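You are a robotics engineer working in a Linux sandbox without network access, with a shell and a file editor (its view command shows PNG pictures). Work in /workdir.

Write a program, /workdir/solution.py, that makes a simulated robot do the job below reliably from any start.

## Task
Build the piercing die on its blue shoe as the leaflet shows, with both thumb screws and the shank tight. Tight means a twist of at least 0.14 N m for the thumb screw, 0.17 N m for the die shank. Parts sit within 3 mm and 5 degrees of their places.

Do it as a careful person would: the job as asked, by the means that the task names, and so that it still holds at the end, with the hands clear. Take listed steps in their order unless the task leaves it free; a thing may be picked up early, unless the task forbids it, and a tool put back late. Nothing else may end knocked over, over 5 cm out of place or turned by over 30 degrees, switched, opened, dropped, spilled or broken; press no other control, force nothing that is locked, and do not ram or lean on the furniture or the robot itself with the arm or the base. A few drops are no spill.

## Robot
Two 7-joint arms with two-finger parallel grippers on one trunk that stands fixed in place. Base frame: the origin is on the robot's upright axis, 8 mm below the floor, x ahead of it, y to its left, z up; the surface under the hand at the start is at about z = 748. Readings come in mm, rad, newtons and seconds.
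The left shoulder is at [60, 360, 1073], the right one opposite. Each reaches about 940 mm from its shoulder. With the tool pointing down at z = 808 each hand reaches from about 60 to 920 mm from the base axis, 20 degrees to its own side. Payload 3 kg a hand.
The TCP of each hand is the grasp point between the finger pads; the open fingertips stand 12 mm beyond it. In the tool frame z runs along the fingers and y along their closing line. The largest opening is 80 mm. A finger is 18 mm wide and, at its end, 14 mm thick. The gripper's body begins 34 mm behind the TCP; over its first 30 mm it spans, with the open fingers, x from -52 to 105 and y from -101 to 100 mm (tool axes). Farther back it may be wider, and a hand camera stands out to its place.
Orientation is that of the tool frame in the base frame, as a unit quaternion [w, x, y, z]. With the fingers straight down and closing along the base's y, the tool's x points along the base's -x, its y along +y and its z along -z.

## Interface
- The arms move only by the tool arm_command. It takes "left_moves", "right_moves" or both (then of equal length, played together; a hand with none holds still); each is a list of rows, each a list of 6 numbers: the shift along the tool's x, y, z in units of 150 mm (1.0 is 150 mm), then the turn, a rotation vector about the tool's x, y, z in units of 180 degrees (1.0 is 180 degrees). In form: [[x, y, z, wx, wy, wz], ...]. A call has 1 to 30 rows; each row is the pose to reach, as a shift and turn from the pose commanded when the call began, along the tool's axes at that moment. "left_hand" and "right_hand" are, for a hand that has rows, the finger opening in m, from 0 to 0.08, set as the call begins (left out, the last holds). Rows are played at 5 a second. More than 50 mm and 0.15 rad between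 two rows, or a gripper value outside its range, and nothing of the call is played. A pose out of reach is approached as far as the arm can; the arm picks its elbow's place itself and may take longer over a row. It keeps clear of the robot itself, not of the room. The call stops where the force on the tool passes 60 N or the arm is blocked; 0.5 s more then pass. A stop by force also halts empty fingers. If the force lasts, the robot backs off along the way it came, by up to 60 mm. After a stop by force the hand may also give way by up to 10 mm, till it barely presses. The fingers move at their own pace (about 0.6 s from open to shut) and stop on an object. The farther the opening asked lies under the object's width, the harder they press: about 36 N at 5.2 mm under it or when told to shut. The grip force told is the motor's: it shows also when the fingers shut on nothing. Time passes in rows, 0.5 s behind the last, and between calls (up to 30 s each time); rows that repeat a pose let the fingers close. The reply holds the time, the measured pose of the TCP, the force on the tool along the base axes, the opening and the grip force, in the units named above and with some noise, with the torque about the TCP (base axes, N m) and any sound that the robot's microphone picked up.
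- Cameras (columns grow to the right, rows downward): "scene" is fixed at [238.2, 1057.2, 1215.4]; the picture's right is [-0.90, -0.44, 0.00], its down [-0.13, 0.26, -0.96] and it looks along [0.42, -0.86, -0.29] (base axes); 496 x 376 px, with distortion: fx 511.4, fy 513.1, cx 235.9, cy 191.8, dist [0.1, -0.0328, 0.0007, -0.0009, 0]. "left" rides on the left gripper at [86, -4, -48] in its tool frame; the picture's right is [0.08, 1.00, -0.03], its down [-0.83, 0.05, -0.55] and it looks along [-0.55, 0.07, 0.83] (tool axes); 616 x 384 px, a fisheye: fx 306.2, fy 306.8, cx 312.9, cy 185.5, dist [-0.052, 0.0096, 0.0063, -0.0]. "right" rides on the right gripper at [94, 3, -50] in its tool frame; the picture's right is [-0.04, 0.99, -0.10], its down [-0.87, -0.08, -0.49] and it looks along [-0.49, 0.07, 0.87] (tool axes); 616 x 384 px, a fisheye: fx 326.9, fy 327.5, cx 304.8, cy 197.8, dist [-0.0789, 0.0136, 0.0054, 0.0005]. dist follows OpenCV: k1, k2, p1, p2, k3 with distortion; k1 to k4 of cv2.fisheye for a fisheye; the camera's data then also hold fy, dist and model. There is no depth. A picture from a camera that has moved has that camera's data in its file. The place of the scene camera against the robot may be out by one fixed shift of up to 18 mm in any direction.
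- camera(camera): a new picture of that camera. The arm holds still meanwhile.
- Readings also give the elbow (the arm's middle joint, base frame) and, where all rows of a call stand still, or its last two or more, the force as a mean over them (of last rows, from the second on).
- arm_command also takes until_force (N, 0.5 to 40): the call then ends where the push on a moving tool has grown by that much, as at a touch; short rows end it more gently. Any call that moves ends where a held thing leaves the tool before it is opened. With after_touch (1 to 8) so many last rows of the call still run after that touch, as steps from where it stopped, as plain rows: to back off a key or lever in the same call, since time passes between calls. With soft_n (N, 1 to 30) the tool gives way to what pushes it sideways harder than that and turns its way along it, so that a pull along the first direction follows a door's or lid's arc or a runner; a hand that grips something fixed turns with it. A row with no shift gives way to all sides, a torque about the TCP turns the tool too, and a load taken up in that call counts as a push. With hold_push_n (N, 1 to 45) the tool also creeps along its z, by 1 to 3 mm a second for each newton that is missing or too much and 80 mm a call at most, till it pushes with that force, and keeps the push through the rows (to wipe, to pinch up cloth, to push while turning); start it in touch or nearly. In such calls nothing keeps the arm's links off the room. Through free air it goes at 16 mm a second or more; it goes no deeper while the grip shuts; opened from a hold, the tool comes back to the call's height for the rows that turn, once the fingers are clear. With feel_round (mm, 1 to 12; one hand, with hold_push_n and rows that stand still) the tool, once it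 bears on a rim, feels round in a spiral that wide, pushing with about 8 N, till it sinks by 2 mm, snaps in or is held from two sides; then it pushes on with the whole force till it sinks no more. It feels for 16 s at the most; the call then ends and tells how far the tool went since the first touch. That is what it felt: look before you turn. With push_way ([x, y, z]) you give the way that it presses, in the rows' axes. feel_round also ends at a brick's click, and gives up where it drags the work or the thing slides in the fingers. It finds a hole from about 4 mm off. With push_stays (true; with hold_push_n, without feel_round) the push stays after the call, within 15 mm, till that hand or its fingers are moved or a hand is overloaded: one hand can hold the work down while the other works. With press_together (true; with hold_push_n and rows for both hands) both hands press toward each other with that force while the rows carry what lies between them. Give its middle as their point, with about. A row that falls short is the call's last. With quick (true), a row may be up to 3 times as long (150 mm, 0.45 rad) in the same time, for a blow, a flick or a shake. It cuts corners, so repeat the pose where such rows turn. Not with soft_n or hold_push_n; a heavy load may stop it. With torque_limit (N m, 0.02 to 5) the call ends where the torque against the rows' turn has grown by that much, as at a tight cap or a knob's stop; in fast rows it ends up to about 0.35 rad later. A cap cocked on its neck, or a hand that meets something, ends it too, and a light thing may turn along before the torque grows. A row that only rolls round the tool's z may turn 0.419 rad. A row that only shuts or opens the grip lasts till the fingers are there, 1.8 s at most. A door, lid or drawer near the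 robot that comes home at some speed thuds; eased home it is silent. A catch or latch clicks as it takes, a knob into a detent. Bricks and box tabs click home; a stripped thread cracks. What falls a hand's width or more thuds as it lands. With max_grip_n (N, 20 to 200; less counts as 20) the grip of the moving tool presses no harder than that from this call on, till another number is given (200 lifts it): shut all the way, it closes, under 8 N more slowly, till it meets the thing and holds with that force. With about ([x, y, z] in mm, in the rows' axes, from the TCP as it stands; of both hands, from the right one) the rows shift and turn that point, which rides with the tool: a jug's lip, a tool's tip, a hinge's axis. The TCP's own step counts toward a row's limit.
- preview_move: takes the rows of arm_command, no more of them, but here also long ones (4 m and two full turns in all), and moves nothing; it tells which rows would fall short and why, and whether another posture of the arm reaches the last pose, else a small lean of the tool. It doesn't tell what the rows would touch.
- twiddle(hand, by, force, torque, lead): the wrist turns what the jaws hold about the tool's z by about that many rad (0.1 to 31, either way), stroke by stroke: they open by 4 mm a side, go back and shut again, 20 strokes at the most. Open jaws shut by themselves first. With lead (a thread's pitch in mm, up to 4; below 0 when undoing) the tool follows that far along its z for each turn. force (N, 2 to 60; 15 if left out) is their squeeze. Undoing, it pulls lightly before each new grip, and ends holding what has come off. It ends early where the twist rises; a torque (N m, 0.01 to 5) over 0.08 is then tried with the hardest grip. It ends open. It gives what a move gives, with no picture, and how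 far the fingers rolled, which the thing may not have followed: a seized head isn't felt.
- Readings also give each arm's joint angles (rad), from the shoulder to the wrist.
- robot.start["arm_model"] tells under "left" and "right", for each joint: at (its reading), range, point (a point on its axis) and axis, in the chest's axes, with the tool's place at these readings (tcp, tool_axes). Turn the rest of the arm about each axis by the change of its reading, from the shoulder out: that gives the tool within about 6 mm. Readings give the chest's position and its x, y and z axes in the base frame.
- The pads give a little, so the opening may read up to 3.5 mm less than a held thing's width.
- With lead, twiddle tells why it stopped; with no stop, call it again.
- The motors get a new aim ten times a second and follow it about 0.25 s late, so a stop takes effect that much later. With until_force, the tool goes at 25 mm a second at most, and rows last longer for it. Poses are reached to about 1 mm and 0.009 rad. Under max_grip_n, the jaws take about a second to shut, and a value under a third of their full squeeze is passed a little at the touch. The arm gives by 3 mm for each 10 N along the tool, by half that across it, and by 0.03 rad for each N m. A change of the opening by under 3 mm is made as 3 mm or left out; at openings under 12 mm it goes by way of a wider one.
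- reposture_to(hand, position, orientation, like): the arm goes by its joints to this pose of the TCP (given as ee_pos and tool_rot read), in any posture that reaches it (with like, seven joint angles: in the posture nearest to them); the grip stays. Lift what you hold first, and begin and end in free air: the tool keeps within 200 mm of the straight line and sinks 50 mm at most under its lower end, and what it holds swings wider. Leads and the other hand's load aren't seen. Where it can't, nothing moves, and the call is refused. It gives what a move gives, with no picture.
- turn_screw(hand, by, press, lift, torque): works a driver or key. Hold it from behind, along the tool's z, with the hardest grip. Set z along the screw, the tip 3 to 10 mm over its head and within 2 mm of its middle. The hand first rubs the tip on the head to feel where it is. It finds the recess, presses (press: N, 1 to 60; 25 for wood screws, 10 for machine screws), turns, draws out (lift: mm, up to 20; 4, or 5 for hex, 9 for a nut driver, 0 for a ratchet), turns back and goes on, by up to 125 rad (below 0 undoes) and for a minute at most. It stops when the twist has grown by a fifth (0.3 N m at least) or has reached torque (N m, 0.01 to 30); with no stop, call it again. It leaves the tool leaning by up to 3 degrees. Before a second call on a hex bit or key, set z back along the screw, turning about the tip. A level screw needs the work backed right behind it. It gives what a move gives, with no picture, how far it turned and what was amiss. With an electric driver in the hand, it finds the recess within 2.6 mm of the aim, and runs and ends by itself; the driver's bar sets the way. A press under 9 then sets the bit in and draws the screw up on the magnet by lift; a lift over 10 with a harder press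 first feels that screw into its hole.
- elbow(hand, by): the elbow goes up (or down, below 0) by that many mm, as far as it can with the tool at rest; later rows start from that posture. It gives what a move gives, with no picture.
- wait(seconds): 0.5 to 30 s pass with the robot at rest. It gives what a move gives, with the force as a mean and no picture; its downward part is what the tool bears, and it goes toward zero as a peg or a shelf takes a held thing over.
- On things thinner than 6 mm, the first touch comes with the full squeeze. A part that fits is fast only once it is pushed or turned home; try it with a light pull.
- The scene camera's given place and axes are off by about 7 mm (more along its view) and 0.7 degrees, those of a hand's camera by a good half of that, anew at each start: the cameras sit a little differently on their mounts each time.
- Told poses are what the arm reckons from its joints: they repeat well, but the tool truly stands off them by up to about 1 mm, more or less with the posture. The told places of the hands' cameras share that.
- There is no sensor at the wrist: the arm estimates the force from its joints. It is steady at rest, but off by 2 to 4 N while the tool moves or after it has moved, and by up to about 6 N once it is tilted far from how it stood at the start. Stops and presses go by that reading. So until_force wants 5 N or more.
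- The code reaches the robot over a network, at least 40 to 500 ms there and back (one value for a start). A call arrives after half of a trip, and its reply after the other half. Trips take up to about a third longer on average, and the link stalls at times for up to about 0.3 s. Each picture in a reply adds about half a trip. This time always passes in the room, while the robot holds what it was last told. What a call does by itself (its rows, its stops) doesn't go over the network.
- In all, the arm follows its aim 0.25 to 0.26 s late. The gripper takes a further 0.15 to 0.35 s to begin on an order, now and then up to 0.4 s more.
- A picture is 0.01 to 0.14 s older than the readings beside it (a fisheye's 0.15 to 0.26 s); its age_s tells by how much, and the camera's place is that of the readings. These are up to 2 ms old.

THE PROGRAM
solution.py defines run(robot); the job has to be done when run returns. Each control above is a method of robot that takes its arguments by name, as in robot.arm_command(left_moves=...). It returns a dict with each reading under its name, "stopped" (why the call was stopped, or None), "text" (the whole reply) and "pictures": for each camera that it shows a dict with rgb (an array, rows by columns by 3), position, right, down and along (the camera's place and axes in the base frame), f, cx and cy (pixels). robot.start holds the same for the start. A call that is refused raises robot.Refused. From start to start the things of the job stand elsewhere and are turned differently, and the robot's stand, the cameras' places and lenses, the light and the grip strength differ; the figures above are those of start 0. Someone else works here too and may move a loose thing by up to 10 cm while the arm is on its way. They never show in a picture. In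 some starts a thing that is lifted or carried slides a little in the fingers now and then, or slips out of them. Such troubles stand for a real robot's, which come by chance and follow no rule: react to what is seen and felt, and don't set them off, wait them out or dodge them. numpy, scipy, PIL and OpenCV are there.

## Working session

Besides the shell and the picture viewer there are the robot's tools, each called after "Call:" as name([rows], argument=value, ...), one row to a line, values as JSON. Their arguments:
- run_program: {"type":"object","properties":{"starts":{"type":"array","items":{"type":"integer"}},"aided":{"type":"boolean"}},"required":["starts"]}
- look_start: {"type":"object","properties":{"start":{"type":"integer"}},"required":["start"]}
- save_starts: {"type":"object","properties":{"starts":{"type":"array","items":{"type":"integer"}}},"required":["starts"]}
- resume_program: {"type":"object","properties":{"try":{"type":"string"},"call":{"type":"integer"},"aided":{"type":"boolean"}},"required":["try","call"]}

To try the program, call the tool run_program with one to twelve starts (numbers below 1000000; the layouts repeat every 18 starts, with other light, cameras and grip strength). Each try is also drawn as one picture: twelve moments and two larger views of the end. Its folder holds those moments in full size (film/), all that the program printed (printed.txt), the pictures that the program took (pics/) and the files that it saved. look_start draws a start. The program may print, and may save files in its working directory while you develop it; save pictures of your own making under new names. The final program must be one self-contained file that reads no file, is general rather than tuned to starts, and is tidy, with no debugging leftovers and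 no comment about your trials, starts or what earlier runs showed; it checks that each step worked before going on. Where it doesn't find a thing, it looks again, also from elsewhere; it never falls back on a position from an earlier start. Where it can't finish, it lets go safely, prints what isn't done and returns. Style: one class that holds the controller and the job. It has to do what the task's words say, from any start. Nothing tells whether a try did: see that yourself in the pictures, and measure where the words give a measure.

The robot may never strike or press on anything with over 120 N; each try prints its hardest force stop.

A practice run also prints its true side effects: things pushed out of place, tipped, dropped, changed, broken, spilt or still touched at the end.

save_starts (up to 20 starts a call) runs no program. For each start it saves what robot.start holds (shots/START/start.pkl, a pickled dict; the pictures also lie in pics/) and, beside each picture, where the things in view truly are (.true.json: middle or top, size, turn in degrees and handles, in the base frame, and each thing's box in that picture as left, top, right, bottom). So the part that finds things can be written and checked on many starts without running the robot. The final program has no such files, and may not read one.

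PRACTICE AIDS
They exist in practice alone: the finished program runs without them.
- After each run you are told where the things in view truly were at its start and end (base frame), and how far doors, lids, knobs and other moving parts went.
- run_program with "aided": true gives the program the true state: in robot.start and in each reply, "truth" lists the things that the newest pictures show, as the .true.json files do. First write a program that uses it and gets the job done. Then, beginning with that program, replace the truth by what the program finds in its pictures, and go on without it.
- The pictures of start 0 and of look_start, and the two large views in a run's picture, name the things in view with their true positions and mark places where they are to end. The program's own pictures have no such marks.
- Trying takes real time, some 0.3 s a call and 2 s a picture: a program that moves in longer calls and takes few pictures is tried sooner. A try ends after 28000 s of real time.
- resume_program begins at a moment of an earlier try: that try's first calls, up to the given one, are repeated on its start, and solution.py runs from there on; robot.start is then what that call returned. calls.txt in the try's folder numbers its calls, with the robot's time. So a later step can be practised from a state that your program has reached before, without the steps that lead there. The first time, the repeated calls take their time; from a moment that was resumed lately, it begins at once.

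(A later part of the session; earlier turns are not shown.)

```bash
cd /workdir/dev; cat p3_fit.py p4_arm.py p5_look.py
```

```text
# ---------------------------------------------------------------------------- measuring things

def solids(kind, scale):
    """Corner points of each convex piece of a thing, in its own frame."""
    shape = SHAPES[kind]
    if not shape.round:
        x, y = shape.size[:2] / 2
        return [np.vstack([rim(x, y, 12), rim(x, y, 12, -shape.length)]) * scale]
    return [np.vstack([circle(r, 16, a), circle(r, 16, b)]) * scale for a, b, r, _ in shape.steps]


def slab_outline(shape):
    """Points on a slab's holes and upper edges, their outward directions and their group."""
    points, outward = [], []
    for x, y, r in shape.holes:
        ring = circle(1, int(14 + 2 * r))
        points.append(ring * r + (x, y, 0))
        outward.append(-ring)
    on_holes = sum(map(len, points))
    x, y = shape.size[:2] / 2
    for s in (-1, 1):
        for edge, way in ((lattice(span(4 - x, x - 4, 5), [s * y]), (0, s, 0)),
                          (lattice([s * x], span(4 - y, y - 4, 4)), (s, 0, 0))):
            points.append(edge)
            outward.append(np.tile(way, (len(edge), 1)))
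    points, outward = np.vstack(points), np.vstack(outward)
    return points, np.cross(UP, outward), outward, (np.arange(len(points)) >= on_holes).astype(int)


def turned_outline(shape, eye):
    """The same for a round part, seen from eye in its own frame."""
    pieces = []
    toward = unit(eye * (1, 1, 0))

    def ring(radius, z, side=None):
        ways = circle(1, int(20 + 2 * radius))
        pieces.extend((way * radius + UP * z, np.cross(UP, way), way) for way in ways
                      if side is None or side * (way @ toward - radius / (norm(eye[:2]) + 1e-6)) > 0)

    for i, (a, b, r, _) in enumerate(shape.steps):
        grazing = r / (norm(eye[:2]) + 1e-6)
        for s in (-1, 1) if grazing < 0.5 else ():
            way = toward * grazing + s * np.cross(UP, toward) * np.sqrt(1 - grazing ** 2)
            pieces += [(way * r + UP * z, UP, way) for z in span(a - 1, b + 1, 2)]
        for z, sign, j in ((a, 1, i - 1), (b, -1, i + 1)):
            beyond = shape.steps[j][2] if 0 <= j < len(shape.steps) else 0
            faces_eye, chamfer = sign * (eye[2] - z) > 0, min(shape.chamfer, r / 5)
            if faces_eye and not beyond:
                for radius in filter(None, (r - chamfer, shape.bore)):
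                    ring(radius, z)
            elif beyond < r:
                ring(r - 0.4 * chamfer, z - 0.4 * sign * chamfer, -1 if faces_eye else 1)
            elif beyond == r and sign > 0:
                ring(r, z, 1)
    points, tangent, outward = map(np.array, zip(*pieces))
    rays = points[:, None] + unit(eye - points)[:, None] * np.arange(2, 45.)[:, None]
    covered = np.zeros(len(points), bool)
    for a, b, r, _ in shape.steps:
        covered |= ((rays[..., 2] < a - 0.7) & (rays[..., 2] > b + 0.7) & (norm(rays[..., :2]) < r - 0.7)).any(1)
    return points[~covered], tangent[~covered], outward[~covered], np.ones((~covered).sum(), int)


def find_edges(view, free, kind, pose, scale, window, floor):
    """Looks across a thing's expected outline, within window mm, for its edges in the picture."""
    shape = SHAPES[kind]
    eye = placed(np.linalg.inv(pose), view.camera[:3, 3]) / scale
    points, tangent, outward, group = turned_outline(shape, eye) if shape.round else slab_outline(shape)
    pixels, ahead, beside = (project(view, placed(pose, p * scale))
                             for p in (points, points + 0.1 * tangent, points + 0.1 * outward))
    along = unit(ahead - pixels)
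    across = along[:, ::-1] * (1, -1)
    across *= np.sign(np.sum(across * (beside - pixels), 1))[:, None]
    width = max(2., window * view.focal[0] / (norm(eye) * scale))
    steps = np.arange(-np.ceil(width) - 4, np.ceil(width) + 4.1, 0.5)
    line = pixels[:, None] + across[:, None] * steps[:, None]
    slope = np.gradient(np.mean([sample(view.shades, line + t * along[:, None]) for t in (-1, 0, 1)], 0), 0.5, axis=1)
    strength = norm(slope) / view.grain
    strength[group == 0] *= np.where(slope[group == 0, :, 0] < 0, 1, 0.3)
    peaks = (strength >= np.roll(strength, 1, 1)) & (strength >= np.roll(strength, -1, 1))
    merit = strength * peaks * np.exp(-(steps / width) ** 2) * (np.abs(steps) <= width + 1)
    best, rows = np.clip(merit.argmax(1), 2, len(steps) - 3), np.arange(len(points))
    low, top, high = (strength[rows, best + i] for i in (-2, 0, 2))
    offset = steps[best] + np.clip(0.5 * (high - low) / np.maximum(2 * top - low - high, 1e-6), -0.5, 0.5)
    seen = sample(free, line[:, np.abs(steps) <= 3]).min(1) > 0.99
    seen &= placed(pose, points * scale)[:, 2] > floor
    weight = ramp(top * (merit.max(1) > 0), 1, 5)
    return Record(view=view, points=points[seen], across=across[seen], group=group[seen],
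                  pixels=(pixels + across * offset[:, None])[seen], weight=weight[seen],
                  share=seen.mean())


def edge_errors(edges, pose, scale, bloom, camera=None):
    """How far each edge lies off the outline, in pixels; blur widens each group by its bloom."""
    expected = project(edges.view, placed(pose, edges.points * scale), camera)
    return np.sum((edges.pixels - expected) * edges.across, 1) - bloom[edges.group]


def fit(views, masks, kind, pose, scale, axes, spread, windows=(4, 2, 1, 0.5), floor=0.):
    """Fits a thing's outline, as far as it lies above floor, to pictures.

    spread says how far it may move along and turn about the three axes of the pose axes, and
    how far its scale may change. The result's support is the share of the outline that was found.
    """
    spread = np.r_[spread, 0.4, 0.4]
    loose = spread > 0

    def unpack(x):
        values = np.zeros(9)
        values[loose] = x * spread[loose]
        motion = axes @ frame(rotation(values[3:6]), values[:3]) @ np.linalg.inv(axes)
        return motion @ pose, scale + values[6], values[7:]

    def errors(x):
        return np.concatenate([edge_errors(edges, *unpack(x)) for edges in found])

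    x = np.zeros(loose.sum())
    for window in windows:
        found = [find_edges(view, mask, kind, *unpack(x)[:2], window, floor) for view, mask in zip(views, masks)]
        weight = np.concatenate([edges.weight for edges in found])
        x = least_squares(lambda x: np.r_[errors(x) * weight, x], x, loss='cauchy', f_scale=max(window, 0.6)).x
    hits = (np.abs(errors(x)) < 1.2) & (weight > 0.4)
    by_view = np.split(hits, np.cumsum([len(edges.weight) for edges in found])[:-1])
    return Record(pose=unpack(x)[0], scale=unpack(x)[1], edges=found, support=hits.sum() / max(len(hits), 20),
                  supports=[(some.sum() + 3) / (len(some) + 6) for some in by_view])


def surrounded(view, kind, pose, scale, ground):
    """The share of ground in a line that runs round a thing in a picture."""
    inner, outer = np.ones_like(view.free), np.ones_like(view.free)
    for solid in solids(kind, scale):
        for mask, margin in ((inner, 3), (outer, 6)):
            blank_out(mask, project(view, placed(pose, solid)), margin)
    line = (inner - outer) * view.free
    return ((line * view.colours[ground]).sum() + 5) / (line.sum() + 10)


def calibrated(view, correction):
    return view.told @ frame(rotation(correction[3:6]), correction[:3])


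def adjust_camera(sightings, pose, scale):
    """The error of a camera's mount that best explains the shoe's edges in several pictures."""
    spread = np.array([4, 4, 4, 0.007, 0.007, 0.007, 30, 30, 30, 0.1, 0.1, 0.4, 0.4])

    def unpack(x):
        v = x * spread
        return v[:6], frame(spin(v[9]) @ pose[:3, :3], pose[:3, 3] + v[6:9]), scale + v[10], v[11:]

    def errors(x):
        correction, *shoe = unpack(x)
        return np.concatenate([edge_errors(edges, *shoe, calibrated(edges.view, correction)) * edges.weight
                               for edges in sightings] + [0.5 * x])

    return unpack(least_squares(errors, np.zeros(len(spread)), loss='soft_l1', f_scale=0.6).x)[:3]


# ---------------------------------------------------------------------------- reach and room

FULL_STRETCH = 714.             # the farthest that a wrist is sent from its shoulder
PICK_OPENING = 14.              # how much wider than a part the fingers come down on it
RELEASE_OPENING = 8.
GRIPS_PER_SLANT = 8


def prisms(kind, pose, scale):
    """A thing as upright prisms: rows of x, y, yaw, half length, half width, rounding and top."""
    if kind == 'leaflet':
        return [(*placed(pose, (0, LEAFLET_SLOPE * (z - 20) + 60, 0))[:2], heading(pose[:3, 0]),
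                 LEAFLET_HALF_WIDTH + 15, 60, 0, pose[2, 3] + z) for z in range(20, 320, 30)]
    shape = SHAPES[kind]
    if not shape.round:
        top = placed(pose, solids(kind, scale)[0])[:, 2].max()
        return [(*pose[:2, 3], heading(pose[:3, 0]), *shape.size[:2] * scale / 2, 0, top)]
    rows, tilt = [], norm(pose[:2, 2])
    for a, b, r, _ in shape.steps:
        ends, r = placed(pose, np.outer((a, b), UP) * scale), r * scale
        half = norm(ends[0, :2] - ends[1, :2]) / 2
        body = (half, r, 0) if tilt > 0.7 else (half, 0, r)
        rows.append((*ends.mean(0)[:2], heading(pose[:3, 2]), *body, ends[:, 2].max() + r * tilt))
    return rows


def plan_distance(points, obstacles):
    """Distance, seen from above, of each point from each prism; below zero inside it."""
    x, y, yaw, half_x, half_y, rounding, _ = np.asarray(obstacles).T
    dx, dy = points[..., 0, None] - x, points[..., 1, None] - y
    u = np.abs(dx * np.cos(yaw) + dy * np.sin(yaw)) - half_x
    v = np.abs(dy * np.cos(yaw) - dx * np.sin(yaw)) - half_y
    return np.hypot(np.maximum(u, 0), np.maximum(v, 0)) + np.minimum(np.maximum(u, v), 0) - rounding


def hand_points(gap):
    """Points on the underside of the hand, in the tool frame."""
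    points = []
    for i, (x, y, z) in enumerate(hand_boxes(gap)):
        step = 5 if i < 6 else 11
        points.append(lattice(span(*x, step), span(*y, step), z[1:]))
        points.append(lattice(x, span(*y, 2 * step), span(*z, 2 * step)[:-1]))
    return np.vstack(points)



def grip_width(kind, scale):
    shape = SHAPES[kind]
    return scale * (2 * shape.radius if shape.round else shape.size[1])


@cache
def grips(kind, scale):
    """Ways to hold a part: poses of the tool in its frame, how poor each is, and its slant."""
    shape = SHAPES[kind]
    if shape.round:
        slants, asides = np.arange(-150, 151, 7.5), np.arange(-12, 13, 1.5)
        depths = np.r_[np.arange(-9, 12, 1.5), np.arange(12, shape.length / 2, 8)]
        thick = min(b for _, b, r, _ in shape.steps if r == shape.radius)
        flank = lattice([0], [0], np.arange(thick + 0.25, 0, 0.5)) * scale
    else:
        slants, asides = np.arange(-45, 46, 7.5), np.array([-40, -20, 0, 20, 40])
        depths = np.arange(-9, shape.length - 10, 0.5)
        flank = lattice(np.arange(0.5, shape.size[0]) - shape.size[0] / 2, [0], -np.arange(0.5, shape.length)) * scale
    table = lattice(np.radians(slants), asides, depths)
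    tools = frame(rotation(np.outer(table[:, 0], (0, -1, 0))) @ DOWN, table[:, [1, 0, 2]] * (1, 0, -1))

    def in_tool(points):
        return (points - tools[:, None, :3, 3]) @ tools[:, :3, :3]

    x, _, z = np.moveaxis(in_tool(flank), 2, 0)
    edge = np.minimum(9 - np.abs(x), np.minimum(FINGERTIP - z, z + 7))
    contact = ramp(edge, -0.5, 1.5).sum(1) * (0.5 if shape.round else 0.07) + 1e-6
    slant, aside, depth = np.abs(table.T)
    costs = 8 / contact + 0.7 * np.sqrt(slant) + slant ** 2 + 0.03 * aside + 0.005 * depth
    usable = (contact > 3) & (in_tool(np.vstack(solids(kind, scale)))[..., 2].min(1) > -30)
    return tools[usable], costs[usable], table[usable, 0]


def symmetries(kind):
    """The turns about its axis that leave a part as it is."""
    return frame(spin(np.radians(np.arange(0, 360, 10 if SHAPES[kind].round else 180))))

class Failure(Exception):
    """A step that did not work."""


class DieBuilder:
    """Drives the two arms and does the job."""

    def __init__(self, robot):
        self.robot = robot
        self.reading = robot.start
        chest = np.array(robot.start['chest position'])
        self.shoulder = {h: chest + robot.start['arm_model'][h]['point'][0] for h in HANDS}
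        self.aim = {h: self.tool(h) for h in HANDS}         # the commanded pose, as far as known
        self.aim_age = {h: 1 for h in HANDS}
        self.held = {h: None for h in HANDS}
        self.parked = set()
        self.unreached = {h: [] for h in HANDS}
        self.correction = {h: None for h in HANDS}
        self.latest = {h: self.view_of(robot.start, h) for h in HANDS}
        self.seats = [Record(kind=kind, place=place, base=base, top=top, meet=meet, short=short, part=None)
                      for kind, places, base, top, meet, short in STEPS for place in places]
        self.parts = [Record(kind=seat.kind, pose=None, floor=None, seat=None, grip=None) for seat in self.seats]
        self.shoe, self.block, self.leaflet = (Record(kind=kind, pose=None) for kind in ('shoe', 'block', 'leaflet'))
        self.things = [self.shoe, self.block, self.leaflet, *self.parts]
        self.bench = None                                   # the corners of its outline
        self.level, self.scale = 745., 0.96                 # first guesses; the survey measures both
        self.ceiling = self.level + 140                     # the hands stay above it while parts are unknown

    # ------------------------------------------------------------------------ readings

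    def tool(self, hand):
        w, x, y, z = self.reading[hand + '_tool_rot']
        return frame(Rotation.from_quat([x, y, z, w]).as_matrix(), self.reading[hand + '_ee_pos'])

    def gap(self, hand):
        return self.reading[hand + '_finger_gap']

    def force(self, hand):
        return np.array(self.reading[hand + '_contact_force'])

    def view_of(self, reply, hand):
        return make_view(reply['pictures'][hand], hand, self.tool(hand), self.gap(hand), self.correction[hand])

    def picture(self, hand):
        self.latest[hand] = self.view_of(self.robot.camera(camera=hand), hand)
        return self.latest[hand]

    # ------------------------------------------------------------------------ reach and room

    def wrist(self, hand, tools):
        """Where the wrist lies when it is turned toward the shoulder, and the way to it."""
        axis = tools[..., :3, 2]
        flange = tools[..., :3, 3] - 207 * axis
        toward = self.shoulder[hand] - flange
        way = unit(toward - axis * np.sum(toward * axis, -1, keepdims=True))
        return flange + 88 * way, way

    def stretch(self, hand, tools):
        return norm(self.wrist(hand, tools)[0] - self.shoulder[hand])

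    def twist(self, hand, tools):
        """The last joint's angle from the middle of its range, anticlockwise from above."""
        way = self.wrist(hand, tools)[1]
        angle = np.arctan2(np.sum(way * tools[..., :3, 1], -1), np.sum(way * tools[..., :3, 0], -1))
        return wrap(angle + SIDE[hand] * np.pi / 4)

    def strain(self, hand, tools):
        """A cost that grows toward the limits of an arm and is infinite beyond them."""
        stretch, twist = self.stretch(hand, tools), np.abs(self.twist(hand, tools))
        cost = ramp(stretch, FULL_STRETCH - 25, FULL_STRETCH) ** 2 + 0.5 * ramp(twist, 1.9, 2.65) + 0.03 * twist
        for pose in self.unreached[hand]:
            alike = (norm(tools[..., :3, 3] - pose[:3, 3]) < 100) & (norm(tools[..., :3, 0] - pose[:3, 0]) < 0.5)
            cost = cost + 3 * alike
        return np.where((stretch < FULL_STRETCH) & (twist < 2.65), cost, np.inf)

    def obstacles(self, without=()):
        rows = [(0, 0, 0, 0, 0, 0, 0)]
        for thing in self.things:
            if thing.pose is not None and not any(thing is other for other in (*without, *self.held.values())):
                rows += prisms(thing.kind, thing.pose, self.scale)
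        return np.array(rows)

    def load_points(self, hand):
        part = self.held[hand]
        return placed(part.grip, np.vstack(solids(part.kind, self.scale))) if part else np.zeros((0, 3))

    def arm_balls(self, hand, tool, points):
        """The hand's points, the wrist and the forearm as centres and radii in the base frame."""
        wrist = self.wrist(hand, tool)[0]
        forearm = unit(self.shoulder[hand] + 150 * UP - wrist)
        joints = [wrist + forearm * d for d in (0, 60, 120, 180)] + [placed(tool, (0, 0, -z)) for z in (140, 200)]
        return np.vstack([placed(tool, points), joints]), np.r_[np.zeros(len(points)), 68, 62, 62, 62, 58, 55]

    def clearance(self, hand, tool, points, obstacles):
        centres, radii = self.arm_balls(hand, tool, points)
        near = obstacles[plan_distance(tool[:3, 3], obstacles) < np.where(obstacles[:, 6] > tool[2, 3] + 30, 400, 135)]
        flat = plan_distance(centres, np.vstack([obstacles[:1], near]))
        above = centres[:, 2, None] - np.r_[0, near[:, 6]]
        apart = np.hypot(np.maximum(flat, 0), np.maximum(above, 0)) + np.minimum(np.maximum(flat, above), 0)
        apart += np.clip(4 * above, 0, 6) * np.r_[points[:, 2] > 0, np.zeros(6)][:, None]   # fingertips may pass low
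        over_bench = centres[:, 2] - radii - self.level + np.r_[np.where(points[:, 2] > -8, 50, 0), np.zeros(6)]
        return min((apart - radii[:, None]).min(), over_bench.min())

    def cheapest(self, costs, surcharge):
        """The index with the lowest cost plus surcharge(index), and that sum; few are worked out."""
        best, lowest = None, np.inf
        for i in np.argsort(costs)[:1500]:
            if costs[i] >= lowest:
                break
            total = costs[i] + surcharge(i)
            if total < lowest:
                best, lowest = i, total
        return best, lowest

    # ------------------------------------------------------------------------ moving

    def play(self, hand, poses, **options):
        """Sends poses of the tool as rows; False where the arm stopped early."""
        for first in range(0, len(poses), 30):
            part, start = poses[first:first + 30], self.aim[hand]
            steps = np.linalg.inv(start) @ np.array(part)
            rows = np.c_[steps[:, :3, 3] / 150, rotvec(steps[:, :3, :3]) / np.pi]
            self.reading = self.robot.arm_command(**{hand + '_moves': rows.tolist()}, **options)
            self.track_aim(hand, start, part[-1], options)
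            self.check_hold(hand)
            if self.reading['stopped'] or 'out of reach' in self.reading['text']:
                return False
        return True

    def check_hold(self, hand):
        part = self.held[hand]
        if part is not None and self.gap(hand) < max(grip_width(part.kind, self.scale) - 6, 2):
            self.held[hand], part.pose = None, None
            raise Failure(f'the {part.kind} slipped out of the fingers')

    def track_aim(self, hand, start, end, options):
        """Rows count from the commanded pose, which the replies do not give: keep up with it."""
        tool, text = self.tool(hand), self.reading['text']
        yielding = 'hold_push_n' in options or 'soft_n' in options
        if "row's line" in text and not yielding:
            way = unit(end[:3, 3] - start[:3, 3])
            self.aim[hand] = shifted(end, way * ((tool[:3, 3] - end[:3, 3]) @ way))
        elif self.reading['stopped'] or 'out of reach' in text or yielding:
            self.aim[hand], self.aim_age[hand] = tool, 1
        else:
            self.aim[hand] = end

    def blend_aim(self, hand):
        """In free air the tool scatters about the commanded pose, which sharpens its estimate."""
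        self.aim_age[hand] = min(self.aim_age[hand] + 1, 8)
        error = np.linalg.inv(self.aim[hand]) @ self.tool(hand)
        gain = 1 if norm(error[:3, 3]) > 3 else 1 / self.aim_age[hand]
        self.aim[hand] = self.aim[hand] @ frame(rotation(gain * rotvec(error[:3, :3])), gain * error[:3, 3])

    def sweep(self, hand, start, end, shares):
        """Poses between two, turning the way that the last joint's range allows."""
        def split(pose):
            axis = np.cross(-UP, pose[:3, 2])
            swing = unit(axis) * np.arctan2(norm(axis), -pose[2, 2])
            return swing, heading(-(rotation(-swing) @ pose[:3, 0]))

        (swing, yaw), (end_swing, end_yaw) = split(start), split(end)
        twist = self.twist(hand, end) - self.twist(hand, start)
        turn = twist + wrap(end_yaw - yaw - twist)
        return [frame(rotation(swing + s * (end_swing - swing)) @ attitude(yaw + s * turn),
                      start[:3, 3] + s * (end[:3, 3] - start[:3, 3])) for s in shares]

    def path(self, hand, start, end, step=45.):
        """Rows from one pose to another that start and end gently."""
        probe = np.array(self.sweep(hand, start, end, np.linspace(0, 1, 9)))
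        turn = 8 * norm(rotvec(probe[:-1, :3, :3].transpose(0, 2, 1) @ probe[1:, :3, :3])).max()
        full = max(norm(end[:3, 3] - start[:3, 3]) / step, turn / 0.14)
        speeds = np.r_[0.5, np.ones(int(np.ceil(full)) - 1), 0.5] if full > 0.3 else np.ones(1)
        return self.sweep(hand, start, end, np.cumsum(speeds) / speeds.sum())

    def move(self, hand, *goals, step=45., rest=0, **options):
        poses = []
        for start, end in zip((self.aim[hand],) + goals, goals):
            poses += self.path(hand, start, end, step)
        return self.play(hand, poses + poses[-1:] * rest, **options)

    def shift(self, hand, way, **options):
        return self.move(hand, shifted(self.aim[hand], way), **options)

    def travel(self, hand, goal, rest=3, together=False):
        """Goes up, across and down to a pose, over everything known; False where it falls short."""
        if not together:
            self.park(OTHER[hand])
        self.parked.discard(hand)
        start, obstacles = self.aim[hand], self.obstacles()
        points = np.vstack([hand_points(self.gap(hand)), self.load_points(hand)])
        height = max(start[2, 3], goal[2, 3])
        slant_is_free = True
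        for pose in self.sweep(hand, start, goal, np.linspace(0, 1, 3 * len(self.path(hand, start, goal)))):
            centres, radii = self.arm_balls(hand, pose, points)
            beside = plan_distance(centres, obstacles) < radii[:, None] + 18
            floor = np.where(beside, obstacles[:, 6], self.level).max(1)
            lack = (floor + 15 + radii - centres[:, 2]).max()
            height, slant_is_free = max(height, pose[2, 3] + lack), slant_is_free and lack < -50
        over = [] if slant_is_free else [shifted(pose, UP * (height - pose[2, 3])) for pose in (start, goal)]
        for attempt in range(2):
            self.move(hand, *over[attempt:], goal, rest=rest)
            if self.reading['stopped']:
                raise Failure(f'the {hand} arm was stopped on its way: {self.reading["stopped"]}')
            self.blend_aim(hand)
            error = np.linalg.inv(goal) @ self.tool(hand)
            if norm(error[:3, 3]) < 4 and norm(rotvec(error[:3, :3])) < 0.03:
                return True
        self.unreached[hand].append(goal)
        return False

    def reach(self, hand, goal):
        if not self.travel(hand, goal):
            raise Failure(f'the {hand} arm does not reach {goal[:3, 3].round()}')

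    def park(self, hand):
        if hand not in self.parked:
            home = frame(DOWN, self.shoulder[hand] + (350, 210 * SIDE[hand], -50))
            self.travel(hand, home, rest=0, together=True)
            self.parked.add(hand)

    def set_gap(self, hand, gap):
        self.play(hand, [self.aim[hand]], **{hand + '_hand': float(np.clip(gap, 0, 80)) / 1000})

    # ------------------------------------------------------------------------ looking

    def free_part(self, view, height=None, without=()):
        """The mask of a view less what the hand holds and what stands higher than height."""
        mask = view.free.copy()
        part = self.held[view.hand]
        if part is not None and not any(part is other for other in without):
            for solid in solids(part.kind, self.scale):
                blank_out(mask, project(view, placed(view.tool @ part.grip, solid)), 8)
        for x, y, yaw, half_x, half_y, rounding, top in self.obstacles(without) if height else ():
            if top > height + 2 and half_x < LEAFLET_HALF_WIDTH:
                ring = (rim(half_x, half_y, 30)[:, None] + circle(rounding, 8)).reshape(-1, 3)
                corners = np.vstack([placed(frame(spin(yaw), (x, y, z)), ring) for z in (height, top)])
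                ahead = unit(corners - view.camera[:3, 3]) @ view.camera[:3, 2] > 0.3
                if ahead.any():
                    blank_out(mask, project(view, corners[ahead]), 2)
        return mask

    def viewpoint(self, hand, points, heights=(125, 160, 200), unlike=(), like=None, beside=None, room=14):
        """A pose from which the hand's camera sees points well, and otherwise than the views unlike."""
        view = self.latest[hand]
        mount = np.linalg.inv(view.tool) @ view.camera
        blind = free_of_hand(view, self.gap(hand))
        sample_view = Record(**{**vars(view), 'free': blind})
        free = cv2.erode(self.free_part(sample_view), np.ones((15, 15)), borderValue=0)
        middle = points.mean(0)
        offsets = np.vstack([circle(r, n, z) for r, n in ((0, 1), (45, 6), (90, 10), (140, 12), (210, 12))
                             for z in heights])
        like = self.aim[hand] if like is None else like
        rots = np.array([attitude(yaw, lean) for lean in np.radians([-30, -15, 0, 15])
                         for yaw in heading(-like[:3, 0]) + np.radians(np.arange(0, 360, 20))])
        tools = frame(rots[:, None], middle + offsets - (rots @ mount[:3, 3])[:, None]).reshape(-1, 4, 4)
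        tools = tools[np.isfinite(self.strain(hand, tools))]
        cameras = tools @ mount
        rays = (points - cameras[:, None, :3, 3]) @ cameras[:, :3, :3]
        hidden = 1 - sample(free, to_pixels(view, rays)).mean(1)
        sight, bearing = cameras[:, :3, 3] - middle, unit(rays.mean(1))
        costs = (0.5 * self.strain(hand, tools) + 8 * hidden + norm(sight) / 150 + 3 * (1 - unit(sight)[:, 2])
                 + 0.5 * (1 - bearing[:, 2]) + 0.5 * norm(tools[:, :3, 2] - like[:3, 2])
                 + (0.15 if unlike else 0.5) * np.abs(self.twist(hand, tools) - self.twist(hand, like)))
        if unlike:
            costs -= 1.5 * np.min([0.7 * norm(tools[:, :3, 0] - old.tool[:3, 0])
                                   + norm(tools[:, :3, 2] - old.tool[:3, 2])
                                   + norm(unit(sight) - unit(old.camera[:3, 3] - middle))
                                   + norm(bearing - unit(placed(np.linalg.inv(old.camera), middle)))
                                   for old in unlike], axis=0)
        if beside is not None:
            costs += 4 * np.maximum(0.65 - norm(unit(sight) - unit(beside.camera[:3, 3] - middle)), 0)
        obstacles = self.obstacles()
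        body = np.vstack([hand_points(self.gap(hand)), self.load_points(hand)])

        def surcharge(i):
            if (self.clearance(hand, tools[i], body, obstacles) < room
                    or placed(tools[i], body)[:, 2].min() < self.ceiling):
                return np.inf
            lines = points[:, None] + (cameras[i, :3, 3] - points)[:, None] * np.linspace(0.08, 0.8, 16)[:, None]
            blocked = (plan_distance(lines, obstacles) < 1) & (lines[..., 2, None] < obstacles[:, 6])
            return 2 * blocked.any((1, 2)).mean()

        best, _ = self.cheapest(costs, surcharge)
        if best is None:
            raise Failure(f'the {hand} camera cannot be brought over {middle.round()}')
        return tools[best]

    def look(self, hand, points, **wishes):
        for _ in range(3):
            if self.travel(hand, self.viewpoint(hand, points, **wishes)):
                break
        return self.picture(hand)
```

```bash
cd /workdir/dev; cat p6_survey.py
```

```text
    # ------------------------------------------------------------------------ survey

    def overview(self, aside=0.):
        """Eight pictures of the bench from high above."""
        views = []
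        for hand in HANDS:
            self.set_gap(hand, 80)
            for x, y in ((560, 390), (670, 370), (670, 80), (560, 100)):
                place = (x, (y + aside) * SIDE[hand], self.level + 280)
                self.travel(hand, frame(attitude(0, -0.1), place))
                views.append(self.picture(hand))
        return views

    def find_fixtures(self, views, levels):
        """Finds the bench, the leaflet, the shoe and the block, trying some levels of the bench."""
        def search(plan, kind, half_turn):
            yaws = np.radians(np.arange(-half_turn, half_turn, 3) - 90)
            return (matches(plan, stencil(kind, 0, self.scale), yaws, 1) or [(0, 0, 0, 0)])[0]

        plans = [plan_view(views, *WORK_AREA, level, 2.5) for level in levels]
        plan = max(plans, key=lambda plan: search(plan, 'shoe', 90)[0])
        self.level = plan.grid[0, 0, 2]
        green = cv2.morphologyEx(np.uint8(plan.layer('bench', (0,)) > 0.7), cv2.MORPH_OPEN, np.ones((7, 7)))
        patches = cv2.connectedComponents(green)[1]
        largest = np.bincount(patches.ravel(), green.ravel()).argmax()
        self.bench = cv2.convexHull(np.float32(plan.grid[patches == largest][:, :2]))[:, 0]
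        for thing, half_turn in ((self.leaflet, 45), (self.shoe, 90), (self.block, 180)):
            score, x, y, yaw = search(plan, thing.kind, half_turn)
            self.note('fixture', thing.kind, score, x, y, np.degrees(yaw).round(), self.level)
            if not score:
                raise Failure(f'the {thing.kind} is not found')
            thing.pose = frame(spin(yaw), (x, y, self.level))
            if thing is not self.leaflet:
                thing.pose = resting_pose(thing.kind, 0, self.scale, x, y, self.level, yaw)

    def inland(self, points):
        """How far points lie inside the edge of the bench."""
        inward = unit(np.roll(self.bench, -1, 0) - self.bench)[:, ::-1] * (-1, 1)
        return (points[..., :2] @ inward.T - np.sum(self.bench * inward, 1)).min(-1)

    def best_views(self, views, pose, count=3):
        def merit(view):
            ray = view.camera[:3, 3] - pose[:3, 3]
            free = sample(view.free, project(view, pose[:3, 3] + circle(25, 8))[None]).mean()
            return free ** 2 * ray[2] / norm(ray) ** 2

        return sorted(views, key=merit)[-count:]

    def fit_resting(self, views, kind, pose, floor=0., windows=(4, 2, 1), rise=0.7, masks=None):
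        return fit(views, masks or [view.free for view in views], kind, pose, self.scale, frame(pos=pose[:3, 3]),
                   (3, 3, rise, 0, 0, 0.06, 0), windows, floor)

    def find_rack_parts(self, views):
        """The posts, dowels and punches in the block; the punches are the darker pins."""
        def pose_in(slot, kind):
            return self.block.pose @ frame(pos=np.r_[slot, SHAPES[kind].length - SLOT_DEPTH] * self.scale)

        def brightness(slot):
            pose = pose_in(slot, 'punch')
            points = placed(pose, np.vstack([circle(3, 6, z) for z in (-1, -4, -10)]))
            return np.mean([sample(view.colours['light'], project(view, points)[None])
                            for view in self.best_views(views, pose, 2)])

        self.block.pose = self.fit_resting(self.best_views(views, self.block.pose), 'block', self.block.pose).pose
        pins = sorted(PIN_SLOTS, key=brightness)
        self.note('pins', np.array([brightness(slot) for slot in pins]))
        for kind, slots in (('post', POST_SLOTS), ('punch', pins[:2]), ('dowel', pins[2:])):
            for part, slot in zip(self.loose_parts(kind), slots):
                part.pose, part.floor = pose_in(slot, kind), self.block.pose[2, 3]

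    def loose_parts(self, *kinds):
        return [part for part in self.parts if part.seat is None and (not kinds or part.kind in kinds)]

    def find_parts(self, views, plan, parts, ground='bench'):
        """Searches a plan for the parts whose place is not known, the larger ones first."""
        floor = plan.grid[0, 0, 2]
        on_bench = self.inland(plan.grid) > 3
        for kinds in SEARCH_ORDER:
            missing = [part for part in parts if part.kind in kinds and part.pose is None]
            if not missing:
                continue
            allowed = on_bench.copy()
            for prism in self.obstacles():
                allowed &= prism[6] < floor + 2 or plan_distance(plan.grid, [prism])[..., 0] > 3
            candidates = []
            for kind in {part.kind for part in missing}:
                for tilt in resting_tilts(kind):
                    yaws = (range(0, 180, 3) if not SHAPES[kind].round else
                            range(0, 360, 6) if tilt == np.pi / 2 else [0])
                    groups = stencil(kind, tilt, self.scale, ground)
                    for score, x, y, yaw in matches(plan, groups, np.radians(yaws), len(missing) + 1, allowed):
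                        pose = resting_pose(kind, tilt, self.scale, x, y, floor, yaw)
                        best = self.best_views(views, pose, 2)
                        result = self.fit_resting(best, kind, pose)
                        alone = max(surrounded(view, kind, result.pose, self.scale, ground) for view in best)
                        merit = score ** 0.3 * alone * ramp(result.support, 0.25, 1) * (1 - tilt / 10)
                        candidates.append((merit, kind, result.pose))
                        self.note('cand', kind, round(tilt), score, result.support, x, y, alone, candidates[-1][0])
            for merit, kind, pose in sorted(candidates, key=lambda candidate: -candidate[0]):
                taken = [row for part in missing if part.pose is not None
                         for row in prisms(part.kind, part.pose, self.scale)]
                middle = placed(pose, np.outer((0.2, 0.5), -UP) * SHAPES[kind].length)
                waiting = [part for part in missing if part.kind == kind and part.pose is None]
                if waiting and merit > 0.2 and (not taken or plan_distance(middle, taken).min() > 3):
                    waiting[0].pose, waiting[0].floor = pose, floor
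                    self.note('found', kind, merit, pose[:3, 3], pose[2, 2].round())

    def calibrate(self, hand):
        """Looks at the shoe from several sides to learn the camera's mount, the scale and the level."""
        views, sightings = [], []
        points = np.c_[SHAPES['shoe'].holes[:, :2] * 1.15, np.zeros(7)]
        while len(views) < 9 and len(sightings) < 6:
            view = self.look(hand, placed(self.shoe.pose, points), heights=(170, 200, 235), unlike=views, room=25)
            views.append(view)
            result = fit([view], [view.free], 'shoe', self.shoe.pose, self.scale, self.shoe.pose,
                         (8, 8, 0, 0.01, 0.01, 0.05, 0.05), windows=(9, 5, 3, 2, 1, 0.5))
            if result.support > 0.6:
                sightings += result.edges
                self.correction[hand], self.shoe.pose, self.scale = adjust_camera(sightings, self.shoe.pose, self.scale)
        if len(sightings) < 4:
            raise Failure('the shoe is not seen clearly')
        self.level = self.shoe.pose[2, 3] - SHAPES['shoe'].length * self.scale
        self.note('calibrated', hand, self.correction[hand][:3], np.degrees(self.correction[hand][3:]), self.shoe.pose[:3, 3], np.degrees(heading(self.shoe.pose[:3, 1])), self.scale, self.level)
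        return views

    def survey(self):
        def label_brightness(pose):
            points = placed(pose, LABEL * self.scale)
            return sum(sample(view.colours['light'], project(view, points)[None]).mean()
                       for view in self.best_views(views, pose))

        views = self.overview()
        self.find_fixtures(views, self.level + np.array([-12, -2, 8]))
        for hand in HANDS[::-1]:
            self.calibrate(hand)
        for view in views:
            view.camera = calibrated(view, self.correction[view.hand])
        measured = self.shoe.pose
        self.find_fixtures(views, [self.level])
        self.shoe.pose = max((measured @ turn for turn in symmetries('shoe')), key=label_brightness)
        self.find_rack_parts(views)
        self.find_parts(views, plan_view(views, *WORK_AREA, self.level), self.parts)
        self.ceiling = self.level + 35
```

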